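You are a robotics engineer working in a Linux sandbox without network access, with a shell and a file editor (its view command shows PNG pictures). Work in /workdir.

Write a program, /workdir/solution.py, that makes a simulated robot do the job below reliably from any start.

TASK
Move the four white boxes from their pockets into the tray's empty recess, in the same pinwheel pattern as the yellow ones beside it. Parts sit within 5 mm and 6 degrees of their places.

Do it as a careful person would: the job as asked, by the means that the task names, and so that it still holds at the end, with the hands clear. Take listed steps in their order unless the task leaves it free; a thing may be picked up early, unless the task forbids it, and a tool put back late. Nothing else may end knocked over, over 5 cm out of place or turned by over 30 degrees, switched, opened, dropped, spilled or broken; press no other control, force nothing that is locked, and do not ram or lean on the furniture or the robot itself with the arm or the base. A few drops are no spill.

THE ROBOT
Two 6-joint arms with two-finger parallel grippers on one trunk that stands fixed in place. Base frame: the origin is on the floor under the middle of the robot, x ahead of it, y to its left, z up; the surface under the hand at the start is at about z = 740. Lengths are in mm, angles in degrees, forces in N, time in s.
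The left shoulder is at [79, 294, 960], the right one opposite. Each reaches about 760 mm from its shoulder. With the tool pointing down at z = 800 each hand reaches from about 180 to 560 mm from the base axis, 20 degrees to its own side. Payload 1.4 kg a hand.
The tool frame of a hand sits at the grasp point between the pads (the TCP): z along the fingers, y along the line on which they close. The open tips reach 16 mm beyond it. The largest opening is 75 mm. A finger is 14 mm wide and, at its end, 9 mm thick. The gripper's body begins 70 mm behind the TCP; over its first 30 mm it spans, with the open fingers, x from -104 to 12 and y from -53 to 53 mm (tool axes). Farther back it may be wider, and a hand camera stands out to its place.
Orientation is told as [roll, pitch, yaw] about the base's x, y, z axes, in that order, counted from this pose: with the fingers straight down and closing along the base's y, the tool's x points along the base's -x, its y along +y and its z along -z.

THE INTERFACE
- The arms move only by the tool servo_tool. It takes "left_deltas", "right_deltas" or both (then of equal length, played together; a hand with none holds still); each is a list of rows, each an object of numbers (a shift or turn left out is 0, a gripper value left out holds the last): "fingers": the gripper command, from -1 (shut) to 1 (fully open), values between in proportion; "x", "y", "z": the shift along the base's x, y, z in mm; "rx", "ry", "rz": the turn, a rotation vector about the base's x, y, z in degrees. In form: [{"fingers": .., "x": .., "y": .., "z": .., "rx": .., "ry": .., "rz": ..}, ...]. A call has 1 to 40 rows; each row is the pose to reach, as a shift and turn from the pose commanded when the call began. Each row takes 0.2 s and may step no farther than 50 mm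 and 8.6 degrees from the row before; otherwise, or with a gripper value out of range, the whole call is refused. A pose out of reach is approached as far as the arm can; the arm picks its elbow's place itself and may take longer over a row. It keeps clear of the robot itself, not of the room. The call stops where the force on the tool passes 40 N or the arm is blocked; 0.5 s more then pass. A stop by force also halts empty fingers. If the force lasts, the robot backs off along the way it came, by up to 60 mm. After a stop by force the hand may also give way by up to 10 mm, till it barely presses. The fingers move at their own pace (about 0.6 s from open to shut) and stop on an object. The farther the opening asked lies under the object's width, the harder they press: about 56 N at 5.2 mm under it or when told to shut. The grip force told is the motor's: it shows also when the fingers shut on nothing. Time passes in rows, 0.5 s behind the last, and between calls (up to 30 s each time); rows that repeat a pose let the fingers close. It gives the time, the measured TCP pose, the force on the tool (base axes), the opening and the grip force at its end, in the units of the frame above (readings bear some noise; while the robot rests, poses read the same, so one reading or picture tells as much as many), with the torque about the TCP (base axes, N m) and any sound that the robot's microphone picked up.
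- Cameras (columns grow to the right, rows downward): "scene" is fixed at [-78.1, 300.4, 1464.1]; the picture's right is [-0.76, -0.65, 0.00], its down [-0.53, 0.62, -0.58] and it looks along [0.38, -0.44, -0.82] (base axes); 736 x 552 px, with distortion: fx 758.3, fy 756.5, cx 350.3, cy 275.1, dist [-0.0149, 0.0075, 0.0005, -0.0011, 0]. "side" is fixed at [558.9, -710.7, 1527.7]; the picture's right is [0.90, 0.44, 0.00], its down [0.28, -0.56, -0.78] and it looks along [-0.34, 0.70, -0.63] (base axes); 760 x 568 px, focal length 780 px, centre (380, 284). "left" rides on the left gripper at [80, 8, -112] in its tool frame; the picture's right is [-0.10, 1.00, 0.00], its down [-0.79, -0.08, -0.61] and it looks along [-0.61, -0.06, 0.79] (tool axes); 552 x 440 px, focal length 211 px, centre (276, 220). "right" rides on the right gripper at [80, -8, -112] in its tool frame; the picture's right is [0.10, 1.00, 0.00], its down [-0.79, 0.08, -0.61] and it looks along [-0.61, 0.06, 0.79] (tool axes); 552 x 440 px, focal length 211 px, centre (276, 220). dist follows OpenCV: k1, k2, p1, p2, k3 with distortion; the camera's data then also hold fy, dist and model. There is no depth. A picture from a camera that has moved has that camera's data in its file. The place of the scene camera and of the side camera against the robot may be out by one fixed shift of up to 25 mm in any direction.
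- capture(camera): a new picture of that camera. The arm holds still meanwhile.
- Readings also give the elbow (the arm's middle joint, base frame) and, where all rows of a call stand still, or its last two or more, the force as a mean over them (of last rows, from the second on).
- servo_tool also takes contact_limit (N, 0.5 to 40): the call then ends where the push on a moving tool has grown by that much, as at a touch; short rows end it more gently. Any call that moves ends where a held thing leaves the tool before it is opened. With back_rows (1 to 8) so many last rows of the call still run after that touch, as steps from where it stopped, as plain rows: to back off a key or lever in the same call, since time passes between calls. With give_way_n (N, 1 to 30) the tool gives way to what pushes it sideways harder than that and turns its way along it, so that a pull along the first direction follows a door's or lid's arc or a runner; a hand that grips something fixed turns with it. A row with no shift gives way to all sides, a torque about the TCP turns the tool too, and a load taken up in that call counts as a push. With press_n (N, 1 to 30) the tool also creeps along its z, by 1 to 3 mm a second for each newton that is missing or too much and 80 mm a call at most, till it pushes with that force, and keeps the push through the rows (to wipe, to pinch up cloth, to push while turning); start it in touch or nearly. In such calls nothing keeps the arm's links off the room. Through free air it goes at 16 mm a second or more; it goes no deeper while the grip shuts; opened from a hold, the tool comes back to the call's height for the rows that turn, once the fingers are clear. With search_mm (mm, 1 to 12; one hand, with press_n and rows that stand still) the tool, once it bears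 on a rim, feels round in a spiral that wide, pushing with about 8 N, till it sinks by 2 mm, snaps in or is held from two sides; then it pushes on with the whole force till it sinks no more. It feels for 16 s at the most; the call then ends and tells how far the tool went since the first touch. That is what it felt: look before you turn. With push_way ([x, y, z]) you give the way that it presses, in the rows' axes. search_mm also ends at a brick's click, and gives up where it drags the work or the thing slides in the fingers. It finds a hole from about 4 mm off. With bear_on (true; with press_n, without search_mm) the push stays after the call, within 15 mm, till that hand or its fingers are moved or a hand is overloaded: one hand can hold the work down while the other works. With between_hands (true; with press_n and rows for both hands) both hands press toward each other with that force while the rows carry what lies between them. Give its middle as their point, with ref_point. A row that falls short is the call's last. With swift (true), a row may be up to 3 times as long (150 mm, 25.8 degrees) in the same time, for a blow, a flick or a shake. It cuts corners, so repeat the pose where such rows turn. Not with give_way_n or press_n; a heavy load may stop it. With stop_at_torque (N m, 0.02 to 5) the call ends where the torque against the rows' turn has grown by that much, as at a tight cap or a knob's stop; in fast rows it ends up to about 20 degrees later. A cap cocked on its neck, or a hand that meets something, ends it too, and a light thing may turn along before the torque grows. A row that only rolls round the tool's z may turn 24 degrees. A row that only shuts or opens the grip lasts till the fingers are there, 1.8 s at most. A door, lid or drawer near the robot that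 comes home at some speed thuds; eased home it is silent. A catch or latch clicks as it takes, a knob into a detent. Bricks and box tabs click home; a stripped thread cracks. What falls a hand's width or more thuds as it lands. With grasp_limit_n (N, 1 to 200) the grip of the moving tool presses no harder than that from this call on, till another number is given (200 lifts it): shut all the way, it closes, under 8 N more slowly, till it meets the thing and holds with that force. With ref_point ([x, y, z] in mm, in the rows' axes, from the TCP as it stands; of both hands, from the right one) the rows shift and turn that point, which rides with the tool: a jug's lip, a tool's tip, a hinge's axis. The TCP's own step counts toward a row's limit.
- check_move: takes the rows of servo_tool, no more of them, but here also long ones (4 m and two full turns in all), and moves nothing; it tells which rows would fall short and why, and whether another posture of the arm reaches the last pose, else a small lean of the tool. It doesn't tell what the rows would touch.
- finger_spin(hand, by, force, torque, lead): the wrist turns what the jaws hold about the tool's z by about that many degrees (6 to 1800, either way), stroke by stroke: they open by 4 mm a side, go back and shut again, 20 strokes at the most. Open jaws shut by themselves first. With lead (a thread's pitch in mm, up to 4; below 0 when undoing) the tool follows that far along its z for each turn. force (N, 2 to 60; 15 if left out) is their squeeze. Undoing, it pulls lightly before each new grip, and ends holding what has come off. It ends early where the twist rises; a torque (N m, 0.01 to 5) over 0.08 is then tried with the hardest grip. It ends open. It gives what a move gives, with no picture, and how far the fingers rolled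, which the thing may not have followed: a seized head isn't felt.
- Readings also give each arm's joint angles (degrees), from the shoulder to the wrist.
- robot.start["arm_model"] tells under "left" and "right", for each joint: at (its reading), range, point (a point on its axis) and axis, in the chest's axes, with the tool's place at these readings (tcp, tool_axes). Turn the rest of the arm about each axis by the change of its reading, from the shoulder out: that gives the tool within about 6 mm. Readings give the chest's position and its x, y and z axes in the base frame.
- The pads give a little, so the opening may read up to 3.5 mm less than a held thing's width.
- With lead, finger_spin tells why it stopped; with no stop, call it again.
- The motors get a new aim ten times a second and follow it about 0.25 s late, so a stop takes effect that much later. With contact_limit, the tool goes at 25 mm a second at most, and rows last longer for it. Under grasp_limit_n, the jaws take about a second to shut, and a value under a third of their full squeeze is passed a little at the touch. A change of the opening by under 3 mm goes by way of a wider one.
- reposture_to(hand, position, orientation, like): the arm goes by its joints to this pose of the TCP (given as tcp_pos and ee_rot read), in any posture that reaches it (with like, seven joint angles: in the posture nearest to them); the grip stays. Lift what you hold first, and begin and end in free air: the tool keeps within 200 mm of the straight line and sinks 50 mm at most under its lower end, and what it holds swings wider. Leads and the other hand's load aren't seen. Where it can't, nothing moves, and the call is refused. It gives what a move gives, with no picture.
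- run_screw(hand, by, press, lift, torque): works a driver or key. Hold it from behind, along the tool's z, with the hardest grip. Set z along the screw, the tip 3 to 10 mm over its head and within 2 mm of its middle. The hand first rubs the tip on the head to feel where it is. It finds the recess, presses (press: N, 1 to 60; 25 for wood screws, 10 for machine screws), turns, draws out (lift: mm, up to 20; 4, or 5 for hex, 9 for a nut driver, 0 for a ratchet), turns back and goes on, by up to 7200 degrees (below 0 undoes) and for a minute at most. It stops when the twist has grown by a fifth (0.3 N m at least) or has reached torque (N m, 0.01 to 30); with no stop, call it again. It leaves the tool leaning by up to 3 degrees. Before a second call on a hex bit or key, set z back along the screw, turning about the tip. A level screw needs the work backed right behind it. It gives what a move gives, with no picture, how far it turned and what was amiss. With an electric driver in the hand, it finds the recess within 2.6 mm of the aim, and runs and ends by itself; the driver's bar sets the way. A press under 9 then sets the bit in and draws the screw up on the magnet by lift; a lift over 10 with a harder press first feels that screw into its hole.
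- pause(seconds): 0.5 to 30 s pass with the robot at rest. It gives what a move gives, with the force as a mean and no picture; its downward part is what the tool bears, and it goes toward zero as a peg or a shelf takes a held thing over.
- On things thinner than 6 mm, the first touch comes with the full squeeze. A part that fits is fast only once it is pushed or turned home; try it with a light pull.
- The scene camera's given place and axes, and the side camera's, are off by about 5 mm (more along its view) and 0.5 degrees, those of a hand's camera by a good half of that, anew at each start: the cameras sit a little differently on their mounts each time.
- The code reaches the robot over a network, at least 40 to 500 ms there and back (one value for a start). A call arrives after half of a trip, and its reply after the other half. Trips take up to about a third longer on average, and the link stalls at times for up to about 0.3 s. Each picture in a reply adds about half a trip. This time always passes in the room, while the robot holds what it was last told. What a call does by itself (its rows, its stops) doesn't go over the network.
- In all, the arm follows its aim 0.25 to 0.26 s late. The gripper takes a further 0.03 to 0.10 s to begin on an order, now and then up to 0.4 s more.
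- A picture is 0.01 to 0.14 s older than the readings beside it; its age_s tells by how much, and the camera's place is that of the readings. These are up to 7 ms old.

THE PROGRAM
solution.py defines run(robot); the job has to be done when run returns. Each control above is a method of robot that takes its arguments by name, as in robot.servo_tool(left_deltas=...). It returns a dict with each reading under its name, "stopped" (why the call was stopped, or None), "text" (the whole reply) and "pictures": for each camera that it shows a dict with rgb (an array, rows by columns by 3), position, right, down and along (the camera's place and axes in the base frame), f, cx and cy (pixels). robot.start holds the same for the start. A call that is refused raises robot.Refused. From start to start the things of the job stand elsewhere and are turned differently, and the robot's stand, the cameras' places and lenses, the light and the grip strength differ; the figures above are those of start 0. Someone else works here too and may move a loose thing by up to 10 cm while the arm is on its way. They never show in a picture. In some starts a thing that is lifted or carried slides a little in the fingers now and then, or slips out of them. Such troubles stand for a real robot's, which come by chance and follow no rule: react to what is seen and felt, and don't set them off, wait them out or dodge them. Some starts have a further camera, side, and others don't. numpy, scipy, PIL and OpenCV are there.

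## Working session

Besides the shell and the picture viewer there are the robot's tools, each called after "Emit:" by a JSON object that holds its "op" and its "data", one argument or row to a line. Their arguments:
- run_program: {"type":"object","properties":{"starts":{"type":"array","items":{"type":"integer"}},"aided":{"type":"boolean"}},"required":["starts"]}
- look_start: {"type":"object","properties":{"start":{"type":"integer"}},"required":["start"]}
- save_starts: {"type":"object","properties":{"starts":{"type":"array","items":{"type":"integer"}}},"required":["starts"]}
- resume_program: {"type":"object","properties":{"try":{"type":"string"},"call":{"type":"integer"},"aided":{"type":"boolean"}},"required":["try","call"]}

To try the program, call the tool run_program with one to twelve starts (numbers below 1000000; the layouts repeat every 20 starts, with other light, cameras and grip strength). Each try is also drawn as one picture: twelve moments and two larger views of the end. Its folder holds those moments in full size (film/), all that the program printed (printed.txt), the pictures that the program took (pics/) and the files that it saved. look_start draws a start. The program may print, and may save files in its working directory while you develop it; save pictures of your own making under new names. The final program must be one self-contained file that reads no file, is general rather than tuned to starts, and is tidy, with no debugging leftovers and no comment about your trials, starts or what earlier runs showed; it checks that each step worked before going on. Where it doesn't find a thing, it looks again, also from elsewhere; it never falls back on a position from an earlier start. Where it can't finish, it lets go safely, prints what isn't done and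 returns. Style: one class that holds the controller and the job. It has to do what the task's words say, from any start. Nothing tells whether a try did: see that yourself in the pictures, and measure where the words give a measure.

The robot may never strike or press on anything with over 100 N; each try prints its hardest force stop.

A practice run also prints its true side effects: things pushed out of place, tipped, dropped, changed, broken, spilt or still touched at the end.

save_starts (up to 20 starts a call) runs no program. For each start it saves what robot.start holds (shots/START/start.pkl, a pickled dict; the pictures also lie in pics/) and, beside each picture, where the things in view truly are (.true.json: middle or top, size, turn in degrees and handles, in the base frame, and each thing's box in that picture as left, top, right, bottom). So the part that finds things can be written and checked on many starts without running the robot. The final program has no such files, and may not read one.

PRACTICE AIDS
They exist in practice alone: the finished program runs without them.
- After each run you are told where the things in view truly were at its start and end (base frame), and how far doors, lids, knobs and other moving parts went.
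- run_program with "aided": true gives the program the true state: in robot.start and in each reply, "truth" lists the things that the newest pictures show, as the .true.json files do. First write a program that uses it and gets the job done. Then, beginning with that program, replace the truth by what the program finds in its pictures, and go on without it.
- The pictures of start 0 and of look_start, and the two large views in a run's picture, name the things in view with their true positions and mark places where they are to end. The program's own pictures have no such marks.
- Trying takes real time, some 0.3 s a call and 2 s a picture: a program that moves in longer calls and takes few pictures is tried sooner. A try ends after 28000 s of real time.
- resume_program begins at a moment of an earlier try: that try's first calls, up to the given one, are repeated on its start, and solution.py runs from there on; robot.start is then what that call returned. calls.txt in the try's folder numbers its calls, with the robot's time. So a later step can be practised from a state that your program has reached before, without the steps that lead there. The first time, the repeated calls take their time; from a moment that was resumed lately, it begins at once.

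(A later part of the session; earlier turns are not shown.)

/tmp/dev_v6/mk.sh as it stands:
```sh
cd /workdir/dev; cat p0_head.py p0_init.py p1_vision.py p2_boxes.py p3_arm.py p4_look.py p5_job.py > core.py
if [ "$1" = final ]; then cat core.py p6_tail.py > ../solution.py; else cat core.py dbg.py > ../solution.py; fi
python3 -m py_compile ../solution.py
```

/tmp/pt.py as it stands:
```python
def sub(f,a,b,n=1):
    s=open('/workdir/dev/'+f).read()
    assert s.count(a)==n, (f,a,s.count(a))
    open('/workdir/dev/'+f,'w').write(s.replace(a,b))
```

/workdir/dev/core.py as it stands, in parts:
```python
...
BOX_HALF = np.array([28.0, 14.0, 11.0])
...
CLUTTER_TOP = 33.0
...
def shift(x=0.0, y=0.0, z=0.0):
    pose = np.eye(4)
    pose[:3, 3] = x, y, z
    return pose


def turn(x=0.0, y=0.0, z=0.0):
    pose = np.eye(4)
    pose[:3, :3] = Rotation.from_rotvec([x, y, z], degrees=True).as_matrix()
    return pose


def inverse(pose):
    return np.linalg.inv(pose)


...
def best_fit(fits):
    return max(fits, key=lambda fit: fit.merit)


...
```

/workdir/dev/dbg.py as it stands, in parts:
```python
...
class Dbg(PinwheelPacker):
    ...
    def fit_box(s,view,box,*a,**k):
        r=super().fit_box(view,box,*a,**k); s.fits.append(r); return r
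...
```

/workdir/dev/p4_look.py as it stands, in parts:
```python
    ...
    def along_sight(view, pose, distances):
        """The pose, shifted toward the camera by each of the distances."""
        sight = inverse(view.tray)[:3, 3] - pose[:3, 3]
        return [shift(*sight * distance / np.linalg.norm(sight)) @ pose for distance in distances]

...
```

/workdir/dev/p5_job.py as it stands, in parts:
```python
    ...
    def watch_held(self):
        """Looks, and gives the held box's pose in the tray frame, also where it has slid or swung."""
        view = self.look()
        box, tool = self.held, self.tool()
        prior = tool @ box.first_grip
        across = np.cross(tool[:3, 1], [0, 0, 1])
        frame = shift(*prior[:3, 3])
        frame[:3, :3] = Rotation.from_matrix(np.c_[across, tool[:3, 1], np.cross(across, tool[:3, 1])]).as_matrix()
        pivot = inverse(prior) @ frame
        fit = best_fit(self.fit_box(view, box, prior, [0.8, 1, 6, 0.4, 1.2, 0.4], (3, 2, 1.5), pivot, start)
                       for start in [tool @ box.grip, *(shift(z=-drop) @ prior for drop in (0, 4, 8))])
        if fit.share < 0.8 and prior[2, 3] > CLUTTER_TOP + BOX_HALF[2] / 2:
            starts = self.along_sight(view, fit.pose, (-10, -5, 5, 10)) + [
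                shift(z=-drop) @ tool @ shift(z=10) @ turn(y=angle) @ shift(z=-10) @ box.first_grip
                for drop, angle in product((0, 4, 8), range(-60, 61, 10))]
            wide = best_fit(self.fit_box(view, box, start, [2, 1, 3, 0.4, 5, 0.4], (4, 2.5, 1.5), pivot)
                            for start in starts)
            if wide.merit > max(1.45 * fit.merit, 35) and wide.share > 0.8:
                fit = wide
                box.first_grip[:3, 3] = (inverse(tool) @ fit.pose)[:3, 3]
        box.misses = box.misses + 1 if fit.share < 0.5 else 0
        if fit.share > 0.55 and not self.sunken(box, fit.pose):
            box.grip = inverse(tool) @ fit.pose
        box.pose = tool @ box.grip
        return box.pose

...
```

```bash
cd /workdir/dev; cat p4_look.py p6_tail.py dbg.py; cat t33.py
```

```text
    # ---- Looking

    def prepare(self, picture, camera):
        """A developed picture, with the camera's mount and the tool's pose as read; a fixed camera is its own tool."""
        view = self.develop(picture)
        view.mount, view.tool_read = np.eye(4), view.read
        if camera in HANDS:
            arm, opening = self.arms[camera], self.state[f"{camera}_opening"]
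            if opening > 70 and len(arm.mount_fits) < 7:
                self.calibrate(view, arm, opening)
            view.mount, view.tool_read = arm.mount, view.read @ inverse(arm.read_mount)
            self.mask_gripper(view, opening)
        return view

    def capture(self, camera):
        return self.prepare(self.robot.capture(camera=camera)["pictures"][camera], camera)

    def learn_error(self, view, arm):
        arm.looked_from = inverse(view.mount @ view.tray)
        arm.error = gap(self.tray @ arm.looked_from, view.tool_read)

    def look(self):
        """Takes a picture with the working hand, and learns from it where that hand really is."""
        arm, view = self.arms[self.hand], self.capture(self.hand)
        tool = inverse(self.tray) @ moved(view.tool_read, arm.error)
        view.tray, doubt = inverse(tool @ view.mount), self.doubt(tool)
        fit = self.fit_tray(view, view.tray, doubt)
        if doubt[0] > 4 or fit.share < 0.68:
            wider = self.fit_tray(view, view.tray, np.maximum(doubt, (4, 1)), SCATTER)
            fit = wider if wider.merit > 1.2 * fit.merit else fit
        in_sight = fit.samples > 60
        if in_sight and fit.share < 0.62:
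            found = self.find_tray(view)
            fit = found if found.share > 0.6 and found.merit > 1.2 * fit.merit else fit
        miss = gap(inverse(view.mount @ fit.pose), tool)
        near = np.linalg.norm(miss[:3]) < 15 + 1.2 * doubt[0] and abs(miss[5]) < 4 + 1.5 * doubt[1]
        if near and fit.share > 0.48 and fit.count >= 20:
            view.tray = fit.pose
            self.learn_error(view, arm)
        elif in_sight:
            self.regain_tray()
            raise Setback("the tray was not where it had been")
        return view

    def place_tray(self, views):
        """Sets the tray's pose in the base frame from those views that show it; tells whether any does."""
        shown = {}
        for camera, view in views.items():
            fit = self.find_tray(view)
            if fit.share > (0.6 if camera in HANDS else 0.45) and fit.count > 70:
                view.tray, shown[camera] = fit.pose, view
        if not shown:
            return False
        poses = {camera: view.tool_read @ view.mount @ view.tray for camera, view in shown.items()}
        bearing = turn(z=heading(poses[max(poses, key=lambda camera: camera not in HANDS)]))
        places = [view.tool_read[:2, 3] - (bearing @ inverse(view.mount @ view.tray))[:2, 3]
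                  if camera in HANDS else poses[camera][:2, 3] for camera, view in shown.items()]
        self.tray = shift(*np.median(places, axis=0), TABLE_Z) @ bearing
        for hand, arm in self.arms.items():
            arm.looked_from = FAR_AWAY
            if hand in shown:
                self.learn_error(shown[hand], arm)
        return True

    def locate_tray(self, views):
        """Finds the tray in these views, else in new ones from other places."""
        if self.place_tray(views):
            return
        for (x, y), hand in product(LOOKOUTS, [self.hand] if self.held else HANDS):
            self.engage(hand)
            self.travel(inverse(self.tray) @ shift(x, y if hand == "left" else -y, TABLE_Z + 210) @ DOWNWARD)
            if self.place_tray({camera: self.capture(camera) for camera in (hand, "scene")}):
                return
        raise Setback("the tray is nowhere to be seen")

    def regain_tray(self):
        """Rises and finds the tray anew. Boxes that lie on the table have not moved with it."""
        before = self.tray
        self.relax()
        self.nudge(z=np.clip(120 - self.tool()[2, 3], 5, 60))
        self.locate_tray({camera: self.capture(camera) for camera in (self.hand, "scene")})
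        for box in self.boxes:
            if box is self.held:
                box.pose = self.tool() @ box.grip
            elif not self.ground(box.pose[:3, 3]):
                box.pose = inverse(self.tray) @ before @ box.pose

    def learn_pattern(self, view):
        """Reads from the seams between the yellow boxes which way their pinwheel turns."""
        top = FLOOR + 2 * BOX_HALF[2]
        strength = {}
        for side in (1, -1):
            seams = []
            for angle in range(0, 360, 90):
                ends = carried(shift(*PATTERN, top) @ turn(z=angle), [[14.3, 17 * side, 0], [14.3, 41 * side, 0]])
                seams.append(edge(*ends, turn(z=angle)[:3, 0], GROOVE, 2))
            found = self.profiles(view, view.tray, np.vstack(seams), 1.5)
            strength[side] = 0.0 if found is None else found.response.max(1).clip(0).sum()
        side = max(strength, key=strength.get)
        if strength[side] > 1.0 + 2 * strength[-side]:
            place = shift(*SLOT_OFFSET * [-1, side], FLOOR + BOX_HALF[2])
            self.slots = [SimpleNamespace(pose=shift(*RECESS) @ turn(z=angle * side) @ place,
                                          inward=np.array([1, -side]), pushes=0)
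                          for angle in (90, 0, 270, 180)]

    def occupant(self, slot):
        """The box that sits flat in the recess at this slot, if there is one."""
        for box in self.boxes:
            offset = inverse(slot.pose) @ box.pose
            top = carried(box.pose, corners(box.half))[:, 2].max() - FLOOR
            if (box is not self.held and np.linalg.norm(offset[:2, 3]) < 9 and abs(offset[1, 0]) < 0.12
                    and abs(offset[2, 0]) < 0.06 and abs(offset[2, 1]) < WEDGED and top < 2 * BOX_HALF[2] + 3.2):
                return box
        return None

    def unplaced(self):
        placed = [self.occupant(slot) for slot in self.slots]
        return [box for box in self.boxes if not any(box is other for other in placed)]

    def forget(self, box):
        self.boxes = [other for other in self.boxes if other is not box]
        self.lost_at = [box.pose[:2, 3], *self.lost_at[:2]]
        if box is self.held:
            self.held = None

    def at_rest(self, box):
        """The box's pose made level on its ground, unless it plainly leans or lies on something."""
        place = box.pose[:3, 3]
        level = shift(*place[:2], self.ground(place) + box.half[2]) @ turn(z=heading(box.pose))
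        return level if tilt(box.pose) < 4.5 and abs(level[2, 3] - place[2]) < 3 else box.pose

    def sunken(self, box, pose):
        """Whether the box at this pose would lie below what can bear it."""
        return pose[2, 3] < min(self.ground(pose[:3, 3]), FLOOR) + box.half[2] - 4

    @staticmethod
    def along_sight(view, pose, distances):
        """The pose, shifted toward the camera by each of the distances."""
        sight = inverse(view.tray)[:3, 3] - pose[:3, 3]
        return [shift(*sight * distance / np.linalg.norm(sight)) @ pose for distance in distances]

    def refit(self, view, box, least_share=0.6):
        """Brings a resting box's pose up to date; tells whether the picture shows it there."""
        prior = self.at_rest(box)
        fit = best_fit(self.fit_box(view, box, prior, [4, 4, 1.2, 6, 2, 5], windows)
                       for windows in ((3, 2, 1.5), (7, 4, 2.5, 1.5)))
        if fit.share < 0.9:
            other = best_fit(self.fit_box(view, box, prior, [4, 4, 3, 6, 3, 5], (3, 2, 1.5), start=start)
                             for start in self.along_sight(view, fit.pose, (-5, 0, 5)))
            fit = other if other.merit > 1.2 * fit.merit and other.share > 0.85 else fit
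        if fit.share < 0.72:
            wide = best_fit(self.fit_box(view, box, prior, [8, 8, 3, 6, 6, 8], (6, 4, 2.5, 1.5),
                                         start=prior @ moved(np.eye(4), offset * [1, 1, 0.5, 2.5, 2.5, 2.5]))
                            for offset in SCATTER)
            fit = wide if wide.merit > 1.3 * fit.merit and wide.share > 0.78 else fit
        if fit.share < least_share or fit.count < 22 or self.sunken(box, fit.pose):
            return False
        box.pose = fit.pose
        return True

    def is_box(self, view, box):
        looks = self.lid_looks(view, box)
        return box.share > 0.75 and box.count > 35 and looks.rough < 0.065 and looks.contrast > 0.05 + looks.rough

    def sighting(self, view, guess, half, spread, windows):
        """A box fitted to the picture from a guess at its pose."""
        box = self.fit_box(view, SimpleNamespace(half=half), guess, spread, windows)
        box.half = half
        return box

    def sight_box(self, view, guess):
        """The box that best explains a top which shows where that of a level box at guess would."""
        level = self.sighting(view, guess, BOX_HALF, [3, 3, 0.3, 0.3, 0.3, 4], (3, 2, 1.5))
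        level.merit *= 1.2
        if not 0.3 < level.share < 0.88 or self.lid_looks(view, level).contrast < 0.08:
            return level
        boxes = [level]
        lid = carried(guess, [0, 0, BOX_HALF[2]])
        sight = inverse(view.tray)[:3, 3] - lid
        for half, rise, roll, pitch in POSTURES:
            pose = shift(*lid + sight * rise / sight[2]) @ turn(z=heading(guess)) @ turn(roll, pitch) @ shift(z=-half[2])
            box = self.sighting(view, pose, half, [5, 5, 3, 6, 6, 6], (6, 4, 2.5, 1.5))
            box.merit *= 0.92 if roll or pitch else 1.0
            if box.share > 0.84:
                boxes.append(box)
        return best_fit(boxes)

    def spot_boxes(self, view):
        """Adds the white boxes that the picture shows and that are not known yet, the clearest first."""
        def apart(pose):
            return self.clearance([pose], np.linspace(-1, 1, 5)[:, None] * [18, 0, 0], self.solids())[0] > 6

        guesses = [shift(*pocket, FLOOR + BOX_HALF[2]) for pocket in POCKETS] + [slot.pose for slot in self.slots]
        guesses += self.lid_candidates(view)
        known = len(self.boxes)
        while len(self.boxes) < 4:
            sighted = [(guess, self.sight_box(view, guess)) for guess in guesses]
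            sighted = [(guess, box) for guess, box in sighted if box.share > 0.5 and apart(box.pose)]
            boxes = [box for _, box in sighted if self.is_box(view, box)]
            if not boxes:
                break
            self.boxes.append(best_fit(boxes))
            guesses = [guess for guess, box in sighted if apart(box.pose)]
        for box in self.boxes[known:]:
            self.refit(view, box)

    def outlook(self, x, y, height=170):
        """Brings a hand over this place, high enough to see a good part of the table; tells whether one gets there."""
        poses = [shift(x - back, y, height) @ turn(y=-lean) @ DOWNWARD
                 for back, lean in ((0, 0), (0, 10), (0, 20), (30, 20), (70, 20), (110, 20), (-30, 0), (-60, 0))]
        free = self.clearance(poses, self.hand_points(75), [self.beam()]) > 25
        ease = {hand: np.minimum(self.reach(hand, poses), 20) * free for hand in (self.hand, *HANDS)}
        hand = max(ease, key=lambda hand: ease[hand].max() + 5 * (hand == self.hand))
        if ease[hand].max() <= 0:
            return False
        self.engage(hand)
        self.travel(poses[ease[hand].argmax()])
        self.set_fingers(75)
        return True

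    def survey(self):
        """Checks the boxes at the recess, then looks around until the pattern and all four boxes are known."""
        near = [box for box in self.boxes if np.linalg.norm(box.pose[:2, 3] - RECESS) < 65]
        if near and self.outlook(*RECESS, height=110):
            view = self.look()
            for box in near:
                if not self.refit(view, box, 0.72):
                    self.forget(box)
            if len(self.boxes) < 4:
                self.spot_boxes(view)
        for x, y in self.lost_at + OUTLOOKS:
            if self.slots and len(self.boxes) == 4:
                break
            if self.outlook(x, y):
                view = self.look()
                if not self.slots:
                    self.learn_pattern(view)
                self.spot_boxes(view)
        if len(self.boxes) == 4:
            self.lost_at = []
def run(robot):
    PinwheelPacker(robot).run()
import pickle, time, traceback
FAULT='tray'
class Rec:
    def __init__(s,r,log): s._r=r; s._log=log; s.start=r.start; s.Refused=r.Refused; log.append(('start',{},dict(r.start)))
    def __getattr__(s,n):
        f=getattr(s._r,n)
        def g(**kw):
            r=f(**kw); s._log.append((n,kw,dict(r))); return r
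        return g
class Dbg(PinwheelPacker):
    def __init__(s,robot):
        s.log=[]; s.faults=0; s.rng=np.random.default_rng(int(robot.start['pictures']['scene']['rgb'].sum())); s.out=open('trace.txt','w'); s.ft=[]; s.fits=[]; super().__init__(Rec(robot,s.log))
    def chance(s,rows):
        n=sum(s.occupant(x) is not None for x in s.slots)
        return (0,0.15,0.3,0.4)[n]*(1 if len(rows)>8 else 0.3)
    def p(s,*a):
        with np.printoptions(precision=1,suppress=True,linewidth=200,floatmode='fixed'): print(f'{len(s.log)-1:3d}',' '.join(' '.join(str(x).split()) for x in a),file=s.out,flush=True)
    def ps(s,T): return np.r_[T[:3,3],rotation_vector(turn(z=-heading(T))@T)[:2],heading(T)]
    def servo(s,rows,**o):
        if FAULT=='drop' and s.held is not None and s.faults<2 and s.held.pose[2,3]>30 and 'x' in rows[0] and s.rng.random()<s.chance(rows):
            s.faults+=1; k=s.rng.integers(len(rows)*2//3,len(rows)); s.p('INJECT drop',k,len(rows))
            rows=rows[:min(k+1,30)]; rows=rows+[dict(rows[-1],fingers=float(2*(s.held.width+14)/75-1))]*3+[dict(rows[-1],fingers=-1.0)]*4
        if FAULT=='tray' and s.faults<2 and len(rows)>8 and s.boxes and s.rng.random()<0.15:
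            s.faults+=1; d=s.rng.uniform(-60,60,2); a=s.rng.uniform(-12,12); s.p('INJECT tray',d,a)
            before=s.tray; s.tray=shift(*d)@s.tray@turn(z=a)
            for b in s.boxes:
                if not s.ground(b.pose[:3,3]): b.pose=inverse(s.tray)@before@b.pose
        try: super().servo(rows,**o)
        finally:
            r=s.log[-1][2]; h=s.hand
            if h+'_opening' in r: s.p('mv',h[0],len(rows),np.array([rows[-1].get(k,0) for k in ('x','y','z','rx','ry','rz')]),'->',s.ps(s.tool()@DOWNWARD),'F',np.array(r[h+'_contact_force']),'op',r[h+'_opening'],r['stopped'] or '','t',r['clock'])
    def fit_tray(s,*a):
        r=super().fit_tray(*a); s.ft.append(r); return r
    def look(s):
        s.ft=[]; v=super().look(); ft=([f for f in s.ft if f.pose is v.tray] or [SimpleNamespace(share=-max(f.share for f in s.ft),count=0)])[0]; a=s.arms[s.hand]; s.log[-1][2]['dbg']=dict(tray=v.tray,mount=a.mount,hand=s.hand,opening=s.opening(),boxes=[(b.pose.copy(),b.half,b is s.held) for b in s.boxes],base=s.tray,anchor=s.held and s.held.first_grip)
        s.p('look',f'{ft.share:.2f}',ft.count,'tool',s.ps(s.tool()@DOWNWARD),'err',a.error); s.fits=[]; s.ft=[]; return v
    def fit_box(s,view,box,*a,**k):
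        r=super().fit_box(view,box,*a,**k); s.fits.append(r); return r
    def tell(s,box,tag,*more):
        r=([f for f in s.fits if f.pose is box.pose] or s.fits[-1:])[0]
        s.log[-1][2].setdefault('fits',[]).append(((box.pose.copy(),r.share,r.count),box.half,box is s.held))
        tr=s.log[-1][2].get('truth'); e=''
        if tr:
            t0=[t for t in s.robot.start['truth'] if t['name']=='pallet tray'][0]['centre']; W=[(np.array(t['centre'])-[t0[0],t0[1],740],t) for t in tr if t['name']=='pallet box']
            if W: w,t=min(W,key=lambda w:np.linalg.norm(w[0]-box.pose[:3,3])); e=f"true {w.astype(int)} {t['yaw']} {t['tilt']}"
        s.p('  '+tag,s.ps(box.pose),f'{r.share:.2f}',r.count,*more,e)
    def refit(s,view,box,*a):
        r=super().refit(view,box,*a); s.tell(box,'box' if r else 'NOBOX'); return r
    def watch_held(s):
        r=super().watch_held(); s.fits.sort(key=lambda f:f.merit); s.tell(s.held,'held',gap(r,s.tool()@s.held.first_grip),'strain',s.strain); return r
    def spot_boxes(s,view):
        n=len(s.boxes); super().spot_boxes(view)
        for b in s.boxes[n:]: s.tell(b,'new' if b.half is BOX_HALF else 'newSIDE')
def _wrap(name):
    def f(s,*a,**k):
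        name=='plan_push' or s.p(name.upper()); t=time.process_time()
        try: r=getattr(PinwheelPacker,name)(s,*a,**k)
        except Setback as e: s.p('SETBACK',e); raise
        if name=='plan' and r: s.p('plan',r.hand,'box',s.ps(r.box.pose),'slot' if r.slot else 'STAGE',s.ps(r.goal),'grip',s.ps(r.way.pose@DOWNWARD),r.way.opening-17,'back',getattr(r,'back',None),round(r.cost,1),round(getattr(r,'later',0),1),f'{time.process_time()-t:.1f}s')
        if name=='plan_push' and r: s.p('push',r.hand,'axis',r.axis,'box',s.ps(r.box.pose),'way',s.ps(r.way.pose@DOWNWARD),round(r.cost,1))
        return r
    setattr(Dbg,name,f)
for n in ('survey','plan','pick','place','release','inspect','set_aside','set_down','let_go','recover','regain_tray','push_home','plan_push'):
    if hasattr(PinwheelPacker,n): _wrap(n)
def run(robot):
    d=Dbg(robot)
    try: d.run()
    except Exception: traceback.print_exc(); d.p(traceback.format_exc())
    finally: pickle.dump(d.log,open('log.pkl','wb'))
"""replay watch_held over whole carries"""
import glob,os
from ov import *
res=[]
for d in sys.argv[1:]:
    run=os.path.basename(d); P,log=load(run); box=None
    for i,l in enumerate(log):
        r=l[2]
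        if 'dbg' not in r: continue
        D=r['dbg']
        if not r.get('fits') or not r['fits'][-1][2]:
            if not any(b[2] for b in D['boxes']): box=None
            continue
        v=view_of(P,log,i); tool=inverse(v.mount@v.tray)
        if box is None: box=SimpleNamespace(half=r['fits'][-1][1],first_grip=D['anchor'].copy(),grip=D['anchor'].copy(),misses=0)
        box.pose=tool@box.grip; P.held=box; P.boxes=[SimpleNamespace(pose=p,half=h) for p,h,hd in D['boxes'] if not hd]+[box]
        P.look=lambda:v; P.tool=lambda:tool; fg=box.first_grip.copy()
        p=P.watch_held(); old=r['fits'][-1][0][0]; w,t=min(truth(log,i),key=lambda w:np.linalg.norm(w[0]-old[:3,3]))
        e,eo=np.linalg.norm(p[:3,3]-w),np.linalg.norm(old[:3,3]-w); tn=np.linalg.norm(gap(box.grip,box.first_grip)[3:]); res.append([e,eo])
        if e>4.5 or tn>7 or box.misses or not np.allclose(fg,box.first_grip): print(run,i,f'e {e:.1f} old {eo:.1f} turn {tn:.0f} true tilt {t["tilt"]} misses {box.misses}',gap(box.first_grip,fg)[:3],flush=True)
print(len(res),np.percentile(res,[50,90,99],axis=0))
```

```bash
cd /workdir/dev; sed -n '/def watch_held/,/def free_travel/p' /tmp/dev_v6/p5_job.py; cat /tmp/pt.py; cat br.sh
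```

```text
    def watch_held(self):
        """Looks, and gives the held box's pose in the tray frame, also where it has slid or swung."""
        view = self.look()
        box, tool = self.held, self.tool()
        prior = tool @ box.first_grip
        across = np.cross(tool[:3, 1], [0, 0, 1])
        frame = shift(*prior[:3, 3])
        frame[:3, :3] = Rotation.from_matrix(np.c_[across, tool[:3, 1], np.cross(across, tool[:3, 1])]).as_matrix()
        pivot = inverse(prior) @ frame
        fit = best_fit(self.fit_box(view, box, prior, [0.8, 1, 6, 0.4, 1.2, 0.4], (3, 2, 1.5), pivot, start)
                       for start in [tool @ box.grip, *(shift(z=-drop) @ prior for drop in (0, 4, 8))])
        if fit.share < 0.75 and prior[2, 3] > CLUTTER_TOP + BOX_HALF[2] / 2:
            swung = [shift(z=-drop) @ tool @ shift(z=10) @ turn(y=angle) @ shift(z=-10) @ box.first_grip
                     for drop, angle in product((0, 4, 8), range(-60, 61, 10))]
            wide = best_fit(self.fit_box(view, box, start, [2, 1, 3, 0.4, 6, 0.4], (4, 2.5, 1.5), pivot)
                            for start in swung)
            fit = wide if wide.merit > max(1.5 * fit.merit, 35) and wide.share > 0.8 else fit
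        if fit.share > 0.55:
            box.grip = inverse(tool) @ fit.pose
        box.pose = tool @ box.grip
        return box.pose

    def free_travel(self, slot):
def sub(f,a,b,n=1):
    s=open('/workdir/dev/'+f).read()
    assert s.count(a)==n, (f,a,s.count(a))
    open('/workdir/dev/'+f,'w').write(s.replace(a,b))
# brief traces: br.sh RUN...
for r in "$@"; do echo "== $r"; grep -e " plan " -e " push " -e SETBACK -e NOBOX -e FOLLOW -e INJECT -e Traceback -e " new" /workdir/runs/$r/trace.txt | awk '!($2=="new" && $1<12)' | sed 's/\[ /[/g; s/ true / T/; s/\.[0-9]\([] ]\)/\1/g; s/ -0/ 0/g' | cut -c1-150; done
```

```bash
cd /workdir/dev; cp -r /workdir/dev /tmp/dev_v7; cat > /tmp/patch11.py <<'EOF'
from pt import sub
sub('p5_job.py','''        if fit.share < 0.8 and prior[2, 3] > CLUTTER_TOP + BOX_HALF[2] / 2:
            starts = self.along_sight(view, fit.pose, (-10, -5, 5, 10)) + [
                shift(z=-drop) @ tool @ shift(z=10) @ turn(y=angle) @ shift(z=-10) @ box.first_grip
                for drop, angle in product((0, 4, 8), range(-60, 61, 10))]
            wide = best_fit(self.fit_box(view, box, start, [2, 1, 3, 0.4, 5, 0.4], (4, 2.5, 1.5), pivot)
                            for start in starts)
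            if wide.merit > max(1.45 * fit.merit, 35) and wide.share > 0.8:
                fit = wide
                box.first_grip[:3, 3] = (inverse(tool) @ fit.pose)[:3, 3]
''','''        if fit.share < 0.75 and prior[2, 3] > CLUTTER_TOP + BOX_HALF[2] / 2:
            swung = [shift(z=-drop) @ tool @ shift(z=10) @ turn(y=angle) @ shift(z=-10) @ box.first_grip
                     for drop, angle in product((0, 4, 8), range(-60, 61, 10))]
            wide = best_fit(self.fit_box(view, box, start, [2, 1, 3, 0.4, 6, 0.4], (4, 2.5, 1.5), pivot)
                            for start in swung)
            fit = wide if wide.merit > max(1.5 * fit.merit, 35) and wide.share > 0.8 else fit
''')
EOF
cd /tmp && python3 patch11.py; cd /workdir/dev; sed -i "s/^FAULT=.*/FAULT=None/" dbg.py; sh mk.sh; export OMP_NUM_THREADS=1 OPENBLAS_NUM_THREADS=1; time python3 t33.py ../runs/017* ../runs/018_start12? ../runs/018_start1[69] ../runs/019_start14[16] ../runs/020_start155 ../runs/021_start16[67] > /tmp/t33_a.txt; wc -l /tmp/t33_a.txt; tail -30 /tmp/t33_a.txt
```

```text
42 /tmp/t33_a.txt
019_start146 176 e 4.6 old 4.4 turn 1 true tilt 1 misses 0 [0. 0. 0.]
019_start146 180 e 7.4 old 7.5 turn 0 true tilt 4 misses 0 [0. 0. 0.]
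020_start155 65 e 5.0 old 5.0 turn 1 true tilt 44 misses 0 [0. 0. 0.]
021_start166 142 e 8.1 old 7.0 turn 0 true tilt 4 misses 0 [0. 0. 0.]
021_start166 144 e 7.4 old 6.7 turn 0 true tilt 3 misses 0 [0. 0. 0.]
021_start166 221 e 16.7 old 16.0 turn 0 true tilt 32 misses 1 [0. 0. 0.]
021_start166 223 e 16.4 old 15.9 turn 0 true tilt 34 misses 2 [0. 0. 0.]
021_start166 225 e 16.7 old 16.0 turn 0 true tilt 34 misses 3 [0. 0. 0.]
021_start166 227 e 16.0 old 15.0 turn 0 true tilt 32 misses 4 [0. 0. 0.]
021_start166 229 e 16.6 old 16.2 turn 0 true tilt 33 misses 5 [0. 0. 0.]
021_start166 231 e 16.6 old 15.9 turn 0 true tilt 34 misses 6 [0. 0. 0.]
021_start166 233 e 16.3 old 15.8 turn 0 true tilt 33 misses 7 [0. 0. 0.]
021_start166 235 e 16.4 old 15.9 turn 0 true tilt 34 misses 8 [0. 0. 0.]
021_start166 237 e 17.0 old 16.4 turn 0 true tilt 34 misses 9 [0. 0. 0.]
021_start166 239 e 16.5 old 16.1 turn 0 true tilt 34 misses 10 [0. 0. 0.]
021_start166 241 e 16.8 old 16.3 turn 0 true tilt 34 misses 11 [0. 0. 0.]
021_start166 243 e 16.7 old 16.3 turn 0 true tilt 34 misses 12 [0. 0. 0.]
021_start166 245 e 16.5 old 15.8 turn 0 true tilt 34 misses 13 [0. 0. 0.]
021_start166 250 e 16.4 old 15.8 turn 0 true tilt 37 misses 0 [0. 0. 0.]
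021_start166 252 e 18.3 old 15.9 turn 0 true tilt 34 misses 0 [0. 0. 0.]
021_start166 254 e 18.8 old 15.9 turn 0 true tilt 33 misses 0 [0. 0. 0.]
021_start167 20 e 4.9 old 4.9 turn 0 true tilt 4 misses 0 [0. 0. 0.]
021_start167 22 e 5.6 old 5.7 turn 1 true tilt 3 misses 0 [0. 0. 0.]
021_start167 24 e 5.6 old 5.5 turn 0 true tilt 2 misses 0 [0. 0. 0.]
021_start167 26 e 6.1 old 6.3 turn 1 true tilt 2 misses 0 [0. 0. 0.]
021_start167 28 e 6.6 old 6.6 turn 1 true tilt 2 misses 0 [0. 0. 0.]
021_start167 31 e 6.4 old 6.2 turn 1 true tilt 2 misses 0 [0. 0. 0.]
685 [[ 1.77  1.64]
 [ 3.63  3.61]
 [16.63 15.95]]
real	2m32.253s
user	2m29.994s
sys	0m1.540s
```

Emit:
{"op": "run_program", "data": {
  "starts": [307,306,302,309,301,305,315,316],
  "aided": true
}}

```text
start 307: the program ran to its end; ended at 315 s after 184 calls; force stops 0; side effects: none; picture: runs/022_start307/film.png
truly, at the start (base frame, mm): pallet box middle [305.0, 12.0, 758.0], turned -90.0 degrees; pallet box middle [237.0, -35.0, 751.0], turned -4.0 degrees; pallet box middle [305.0, -92.0, 758.0], turned -90.0 degrees; pallet box middle [257.0, -243.0, 751.0], turned 60.0 degrees; steel roller middle [305.0, -308.0, 757.0], turned -90.0 degrees; steel roller middle [305.0, -356.0, 757.0], turned -90.0 degrees; brake roller middle [305.0, -404.0, 757.0], turned -90.0 degrees; steel roller middle [429.0, -308.0, 757.0], turned -90.0 degrees; pallet box middle [403.0, 10.0, 758.0], turned 180.0 degrees; steel roller middle [429.0, -356.0, 757.0], turned -90.0 degrees; pallet box middle [418.0, 53.0, 758.0], turned 90.0 degrees; pallet tray middle [377.0, -40.0, 767.0], turned -90.0 degrees; steel roller middle [305.0, -452.0, 757.0], turned -90.0 degrees; brake roller middle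 [429.0, -404.0, 757.0], turned -90.0 degrees; pallet box middle [446.0, -5.0, 758.0], turned -90.0 degrees; pallet box middle [461.0, 38.0, 758.0], turned 0.0 degrees
truly, at the end (base frame, mm): pallet box middle [402.0, -120.0, 758.0], turned 180.0 degrees; pallet box middle [416.0, -78.0, 758.0], turned 90.0 degrees; pallet box middle [444.0, -130.0, 758.0], turned -90.0 degrees; pallet box middle [459.0, -88.0, 758.0], turned 0.0 degrees; steel roller middle [305.0, -356.0, 757.0], turned -90.0 degrees; brake roller middle [305.0, -404.0, 757.0], turned -90.0 degrees; steel roller middle [305.0, -308.0, 757.0], turned -90.0 degrees; steel roller middle [305.0, -452.0, 757.0], turned -90.0 degrees; steel roller middle [429.0, -356.0, 757.0], turned -90.0 degrees; brake roller middle [429.0, -404.0, 757.0], turned -90.0 degrees; steel roller middle [429.0, -308.0, 757.0], turned -90.0 degrees; pallet box middle [418.0, 53.0, 758.0], turned 90.0 degrees; pallet tray middle [377.0, -40.0, 767.0], turned -90.0 degrees; pallet box middle [461.0, 38.0, 758.0], turned 0.0 degrees; pallet box middle [403.0, 10.0, 758.0], turned 180.0 degrees; door lever middle [722.0, 361.0, 1021.0], turned to -0.0 degrees (shut 0.0, open 40.0)
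truly, parts that move: door lever turns from 0 (shut) to 40 (open) degrees: -0 at the start, -0 to -0 on the way, -0 at the end
Done: the four white boxes sit in the recess.

start 306: the program ran to its end; ended at 301 s after 149 calls; force stops 0; side effects: none; picture: runs/022_start306/film.png
truly, at the start (base frame, mm): pallet box middle [455.0, 12.0, 758.0], turned -90.0 degrees; pallet box middle [455.0, -40.0, 758.0], turned -90.0 degrees; pallet box middle [455.0, -92.0, 758.0], turned -90.0 degrees; pallet box middle [384.0, -121.0, 751.0], turned 179.0 degrees; steel roller middle [455.0, -308.0, 757.0], turned -90.0 degrees; pallet box middle [568.0, 53.0, 758.0], turned 90.0 degrees; pallet box middle [553.0, 10.0, 758.0], turned -180.0 degrees; pallet tray middle [527.0, -40.0, 767.0], turned -90.0 degrees; steel roller middle [455.0, -356.0, 757.0], turned -90.0 degrees; pallet box middle [611.0, 38.0, 758.0], turned 0.0 degrees; pallet box middle [596.0, -5.0, 758.0], turned -90.0 degrees; brake roller middle [455.0, -404.0, 757.0], turned -90.0 degrees; steel roller middle [579.0, -308.0, 757.0], turned -90.0 degrees; steel roller middle [455.0, -452.0, 757.0], turned -90.0 degrees; steel roller middle [579.0, -356.0, 757.0], turned -90.0 degrees
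truly, at the end (base frame, mm): pallet box middle [569.0, -74.0, 758.0], turned -90.0 degrees; pallet box middle [552.0, -116.0, 758.0], turned 0.0 degrees; pallet box middle [595.0, -130.0, 758.0], turned -90.0 degrees; pallet box middle [612.0, -88.0, 758.0], turned -180.0 degrees; steel roller middle [455.0, -356.0, 757.0], turned -90.0 degrees; steel roller middle [455.0, -308.0, 757.0], turned -90.0 degrees; brake roller middle [455.0, -404.0, 757.0], turned -90.0 degrees; steel roller middle [455.0, -452.0, 757.0], turned -90.0 degrees; steel roller middle [579.0, -356.0, 757.0], turned -90.0 degrees; steel roller middle [579.0, -308.0, 757.0], turned -90.0 degrees; brake roller middle [579.0, -404.0, 757.0], turned -90.0 degrees
Done: the four white boxes sit in the recess.

start 302: the program ran to its end; ended at 466 s after 228 calls; force stops 0; side effects: none; picture: runs/022_start302/film.png
truly, at the start (base frame, mm): pallet box middle [305.0, 112.0, 758.0], turned -90.0 degrees; pallet box middle [305.0, 60.0, 758.0], turned -90.0 degrees; pallet box middle [219.0, 36.0, 751.0], turned 3.0 degrees; pallet box middle [278.0, -148.0, 751.0], turned 154.0 degrees; pallet box middle [403.0, 110.0, 758.0], turned 180.0 degrees; pallet box middle [418.0, 153.0, 758.0], turned 90.0 degrees; pallet tray middle [377.0, 60.0, 767.0], turned -90.0 degrees; pallet box middle [446.0, 95.0, 758.0], turned -90.0 degrees; pallet box middle [461.0, 138.0, 758.0], turned 0.0 degrees; steel roller middle [305.0, -208.0, 757.0], turned -90.0 degrees; steel roller middle [305.0, -256.0, 757.0], turned -90.0 degrees; steel roller middle [429.0, -208.0, 757.0], turned -90.0 degrees; brake roller middle [305.0, -304.0, 757.0], turned -90.0 degrees;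 steel roller middle [429.0, -256.0, 757.0], turned -90.0 degrees; steel roller middle [305.0, -352.0, 757.0], turned -90.0 degrees; brake roller middle [429.0, -304.0, 757.0], turned -90.0 degrees
truly, at the end (base frame, mm): pallet box middle [448.0, -31.0, 758.0], turned -89.0 degrees; pallet box middle [405.0, -20.0, 758.0], turned 0.0 degrees; pallet box middle [419.0, 23.0, 758.0], turned -91.0 degrees; pallet box middle [461.0, 12.0, 758.0], turned 180.0 degrees; steel roller middle [305.0, -352.0, 757.0], turned -90.0 degrees; brake roller middle [305.0, -304.0, 757.0], turned -90.0 degrees; steel roller middle [305.0, -256.0, 757.0], turned -90.0 degrees; steel roller middle [305.0, -208.0, 757.0], turned -90.0 degrees; brake roller middle [429.0, -304.0, 757.0], turned -90.0 degrees; steel roller middle [429.0, -256.0, 757.0], turned -90.0 degrees; steel roller middle [429.0, -208.0, 757.0], turned -90.0 degrees; pallet box middle [418.0, 153.0, 758.0], turned 90.0 degrees; pallet box middle [403.0, 110.0, 758.0], turned 180.0 degrees; pallet box middle [461.0, 138.0, 758.0], turned 0.0 degrees; pallet box middle [446.0, 95.0, 758.0], turned -90.0 degrees; pallet tray middle [377.0, 60.0, 767.0], turned -90.0 degrees
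Setback: the box is not where it was
Setback: the tray was not where it had been
Setback: the tray was not where it had been
Setback: the box is not where it was
Done: the four white boxes sit in the recess.

start 309: the program ran to its end; ended at 336 s after 176 calls; force stops 0; side effects: none; picture: runs/022_start309/film.png
truly, at the start (base frame, mm): pallet box middle [227.0, -9.0, 751.0], turned -6.0 degrees; pallet box middle [305.0, -90.0, 758.0], turned -90.0 degrees; pallet box middle [305.0, -142.0, 758.0], turned -90.0 degrees; pallet box middle [227.0, -191.0, 751.0], turned 147.0 degrees; steel roller middle [305.0, -358.0, 757.0], turned -90.0 degrees; pallet box middle [403.0, -40.0, 758.0], turned -180.0 degrees; pallet box middle [418.0, 3.0, 758.0], turned 90.0 degrees; pallet tray middle [377.0, -90.0, 767.0], turned -90.0 degrees; steel roller middle [305.0, -406.0, 757.0], turned -90.0 degrees; steel roller middle [429.0, -358.0, 757.0], turned -90.0 degrees; pallet box middle [446.0, -55.0, 758.0], turned -90.0 degrees; pallet box middle [461.0, -12.0, 758.0], turned 0.0 degrees; steel roller middle [429.0, -406.0, 757.0], turned -90.0 degrees; brake roller middle [305.0, -454.0, 757.0], turned -90.0 degrees; brake roller middle [429.0, -454.0, 757.0], turned -90.0 degrees; steel roller middle [305.0, -502.0, 757.0], turned -90.0 degrees
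truly, at the end (base frame, mm): pallet box middle [416.0, -127.0, 758.0], turned 90.0 degrees; pallet box middle [444.0, -181.0, 758.0], turned -90.0 degrees; pallet box middle [460.0, -138.0, 758.0], turned 180.0 degrees; pallet box middle [402.0, -169.0, 758.0], turned 180.0 degrees; steel roller middle [305.0, -358.0, 757.0], turned -90.0 degrees; steel roller middle [305.0, -406.0, 757.0], turned -90.0 degrees; brake roller middle [305.0, -454.0, 757.0], turned -90.0 degrees; steel roller middle [305.0, -502.0, 757.0], turned -90.0 degrees; steel roller middle [429.0, -358.0, 757.0], turned -90.0 degrees; steel roller middle [429.0, -406.0, 757.0], turned -90.0 degrees; brake roller middle [429.0, -454.0, 757.0], turned -90.0 degrees; pallet tray middle [377.0, -90.0, 767.0], turned -90.0 degrees; pallet box middle [403.0, -40.0, 758.0], turned -180.0 degrees; pallet box middle [446.0, -55.0, 758.0], turned -90.0 degrees; pallet box middle [418.0, 3.0, 758.0], turned 90.0 degrees
Done: the four white boxes sit in the recess.

start 301: the program ran to its end; ended at 390 s after 200 calls; force stops 0; side effects: none; picture: runs/022_start301/film.png
truly, at the start (base frame, mm): pallet box middle [305.0, 62.0, 758.0], turned -90.0 degrees; pallet box middle [305.0, 10.0, 758.0], turned -90.0 degrees; pallet box middle [305.0, -42.0, 758.0], turned -90.0 degrees; pallet box middle [261.0, -181.0, 751.0], turned 63.0 degrees; steel roller middle [305.0, -258.0, 757.0], turned -90.0 degrees; steel roller middle [305.0, -306.0, 757.0], turned -90.0 degrees; steel roller middle [429.0, -258.0, 757.0], turned -90.0 degrees; steel roller middle [429.0, -306.0, 757.0], turned -90.0 degrees; pallet box middle [403.0, 60.0, 758.0], turned -180.0 degrees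; pallet box middle [418.0, 103.0, 758.0], turned 90.0 degrees; brake roller middle [305.0, -354.0, 757.0], turned -90.0 degrees; pallet tray middle [377.0, 10.0, 767.0], turned -90.0 degrees; pallet box middle [446.0, 45.0, 758.0], turned -90.0 degrees; brake roller middle [429.0, -354.0, 757.0], turned -90.0 degrees; pallet box middle [461.0, 88.0, 758.0], turned 0.0 degrees; steel roller middle [305.0, -402.0, 757.0], turned -90.0 degrees
truly, at the end (base frame, mm): pallet box middle [416.0, -28.0, 758.0], turned -90.0 degrees; pallet box middle [460.0, -38.0, 758.0], turned 180.0 degrees; pallet box middle [402.0, -70.0, 758.0], turned 180.0 degrees; pallet box middle [444.0, -83.0, 758.0], turned 90.0 degrees; brake roller middle [305.0, -354.0, 757.0], turned -90.0 degrees; steel roller middle [305.0, -306.0, 757.0], turned -90.0 degrees; steel roller middle [305.0, -402.0, 757.0], turned -90.0 degrees; steel roller middle [305.0, -258.0, 757.0], turned -90.0 degrees; brake roller middle [429.0, -354.0, 757.0], turned -90.0 degrees; steel roller middle [429.0, -306.0, 757.0], turned -90.0 degrees; steel roller middle [429.0, -258.0, 757.0], turned -90.0 degrees; pallet box middle [418.0, 103.0, 758.0], turned 90.0 degrees; pallet box middle [403.0, 60.0, 758.0], turned 180.0 degrees; pallet box middle [461.0, 88.0, 758.0], turned 0.0 degrees; pallet box middle [446.0, 45.0, 758.0], turned -90.0 degrees; pallet tray middle [377.0, 10.0, 767.0], turned -90.0 degrees
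Done: the four white boxes sit in the recess.

start 305: the program ran to its end; ended at 346 s after 177 calls; force stops 0; side effects: none; picture: runs/022_start305/film.png
truly, at the start (base frame, mm): pallet box middle [405.0, 12.0, 758.0], turned -90.0 degrees; pallet box middle [405.0, -40.0, 758.0], turned -90.0 degrees; pallet box middle [405.0, -92.0, 758.0], turned -90.0 degrees; pallet box middle [356.0, -209.0, 751.0], turned 48.0 degrees; steel roller middle [405.0, -308.0, 757.0], turned -90.0 degrees; pallet tray middle [477.0, -40.0, 767.0], turned -90.0 degrees; pallet box middle [503.0, 10.0, 758.0], turned -180.0 degrees; pallet box middle [518.0, 53.0, 758.0], turned 90.0 degrees; steel roller middle [405.0, -356.0, 757.0], turned -90.0 degrees; pallet box middle [546.0, -5.0, 758.0], turned -90.0 degrees; pallet box middle [561.0, 38.0, 758.0], turned 0.0 degrees; brake roller middle [405.0, -404.0, 757.0], turned -90.0 degrees; steel roller middle [529.0, -308.0, 757.0], turned -90.0 degrees; steel roller middle [529.0, -356.0, 757.0], turned -90.0 degrees; steel roller middle [405.0, -452.0, 757.0], turned -90.0 degrees; brake roller middle [529.0, -404.0, 757.0], turned -90.0 degrees
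truly, at the end (base frame, mm): pallet box middle [562.0, -88.0, 758.0], turned -180.0 degrees; pallet box middle [548.0, -131.0, 758.0], turned -90.0 degrees; pallet box middle [520.0, -77.0, 758.0], turned -90.0 degrees; pallet box middle [505.0, -120.0, 758.0], turned 0.0 degrees; steel roller middle [405.0, -356.0, 757.0], turned -90.0 degrees; steel roller middle [405.0, -308.0, 757.0], turned -90.0 degrees; brake roller middle [405.0, -404.0, 757.0], turned -90.0 degrees; steel roller middle [405.0, -452.0, 757.0], turned -90.0 degrees; steel roller middle [529.0, -356.0, 757.0], turned -90.0 degrees; steel roller middle [529.0, -308.0, 757.0], turned -90.0 degrees; brake roller middle [529.0, -404.0, 757.0], turned -90.0 degrees; pallet tray middle [477.0, -40.0, 767.0], turned -90.0 degrees; pallet box middle [518.0, 53.0, 758.0], turned 90.0 degrees
Done: the four white boxes sit in the recess.

start 315: the program ran to its end; ended at 291 s after 152 calls; force stops 0; side effects: none; picture: runs/022_start315/film.png
truly, at the start (base frame, mm): pallet box middle [355.0, 162.0, 758.0], turned -90.0 degrees; pallet box middle [355.0, 110.0, 758.0], turned -90.0 degrees; pallet box middle [355.0, 58.0, 758.0], turned -90.0 degrees; pallet box middle [355.0, 6.0, 758.0], turned -90.0 degrees; pallet box middle [453.0, 160.0, 758.0], turned -180.0 degrees; pallet box middle [468.0, 203.0, 758.0], turned 90.0 degrees; pallet tray middle [427.0, 110.0, 767.0], turned -90.0 degrees; steel roller middle [355.0, -158.0, 757.0], turned -90.0 degrees; pallet box middle [496.0, 146.0, 758.0], turned -90.0 degrees; pallet box middle [511.0, 188.0, 758.0], turned 0.0 degrees; steel roller middle [355.0, -206.0, 757.0], turned -90.0 degrees; brake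 roller middle [355.0, -254.0, 757.0], turned -90.0 degrees; steel roller middle [479.0, -158.0, 757.0], turned -90.0 degrees; steel roller middle [479.0, -206.0, 757.0], turned -90.0 degrees; steel roller middle [355.0, -302.0, 757.0], turned -90.0 degrees; brake roller middle [479.0, -254.0, 757.0], turned -90.0 degrees
truly, at the end (base frame, mm): pallet box middle [511.0, 62.0, 758.0], turned 0.0 degrees; pallet box middle [456.0, 31.0, 758.0], turned 0.0 degrees; pallet box middle [469.0, 74.0, 758.0], turned -92.0 degrees; pallet box middle [498.0, 19.0, 758.0], turned -90.0 degrees; steel roller middle [355.0, -302.0, 757.0], turned -90.0 degrees; brake roller middle [355.0, -254.0, 757.0], turned -90.0 degrees; steel roller middle [355.0, -206.0, 757.0], turned -90.0 degrees; steel roller middle [355.0, -158.0, 757.0], turned -90.0 degrees; brake roller middle [479.0, -254.0, 757.0], turned -90.0 degrees; pallet box middle [468.0, 203.0, 758.0], turned 90.0 degrees; steel roller middle [479.0, -206.0, 757.0], turned -90.0 degrees; pallet box middle [453.0, 160.0, 758.0], turned -180.0 degrees; steel roller middle [479.0, -158.0, 757.0], turned -90.0 degrees; pallet box middle [510.0, 189.0, 758.0], turned 0.0 degrees; pallet tray middle [427.0, 110.0, 767.0], turned -90.0 degrees; pallet box middle [496.0, 146.0, 758.0], turned -90.0 degrees
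Done: the four white boxes sit in the recess.

start 316: the program ran to its end; ended at 363 s after 173 calls; force stops 0; side effects: none; picture: runs/022_start316/film.png
truly, at the start (base frame, mm): pallet box middle [355.0, 162.0, 758.0], turned -90.0 degrees; pallet box middle [355.0, 110.0, 758.0], turned -90.0 degrees; pallet box middle [273.0, -1.0, 751.0], turned -171.0 degrees; pallet box middle [301.0, -76.0, 751.0], turned 52.0 degrees; pallet box middle [468.0, 203.0, 758.0], turned 90.0 degrees; pallet box middle [453.0, 160.0, 758.0], turned 180.0 degrees; pallet tray middle [427.0, 110.0, 767.0], turned -90.0 degrees; pallet box middle [511.0, 188.0, 758.0], turned 0.0 degrees; pallet box middle [496.0, 145.0, 758.0], turned -90.0 degrees; steel roller middle [355.0, -158.0, 757.0], turned -90.0 degrees; steel roller middle [355.0, -206.0, 757.0], turned -90.0 degrees; brake roller middle [355.0, -254.0, 757.0], turned -90.0 degrees; steel roller middle [479.0, -158.0, 757.0], turned -90.0 degrees; steel roller middle [355.0, -302.0, 757.0], turned -90.0 degrees; steel roller middle [479.0, -206.0, 757.0], turned -90.0 degrees; brake roller middle [479.0, -254.0, 757.0], turned -90.0 degrees
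truly, at the end (base frame, mm): pallet box middle [512.0, 58.0, 758.0], turned 180.0 degrees; pallet box middle [495.0, 16.0, 758.0], turned -90.0 degrees; pallet box middle [469.0, 74.0, 758.0], turned 87.0 degrees; pallet box middle [452.0, 30.0, 758.0], turned 180.0 degrees; steel roller middle [355.0, -302.0, 757.0], turned -90.0 degrees; brake roller middle [355.0, -254.0, 757.0], turned -90.0 degrees; steel roller middle [355.0, -206.0, 757.0], turned -90.0 degrees; steel roller middle [355.0, -158.0, 757.0], turned -90.0 degrees; brake roller middle [479.0, -254.0, 757.0], turned -90.0 degrees; pallet box middle [468.0, 203.0, 758.0], turned 90.0 degrees; pallet box middle [453.0, 160.0, 758.0], turned 180.0 degrees; steel roller middle [479.0, -206.0, 757.0], turned -90.0 degrees; pallet box middle [511.0, 188.0, 758.0], turned 0.0 degrees; pallet tray middle [427.0, 110.0, 767.0], turned -90.0 degrees; steel roller middle [479.0, -158.0, 757.0], turned -90.0 degrees; pallet box middle [496.0, 145.0, 758.0], turned -90.0 degrees
Done: the four white boxes sit in the recess.
```

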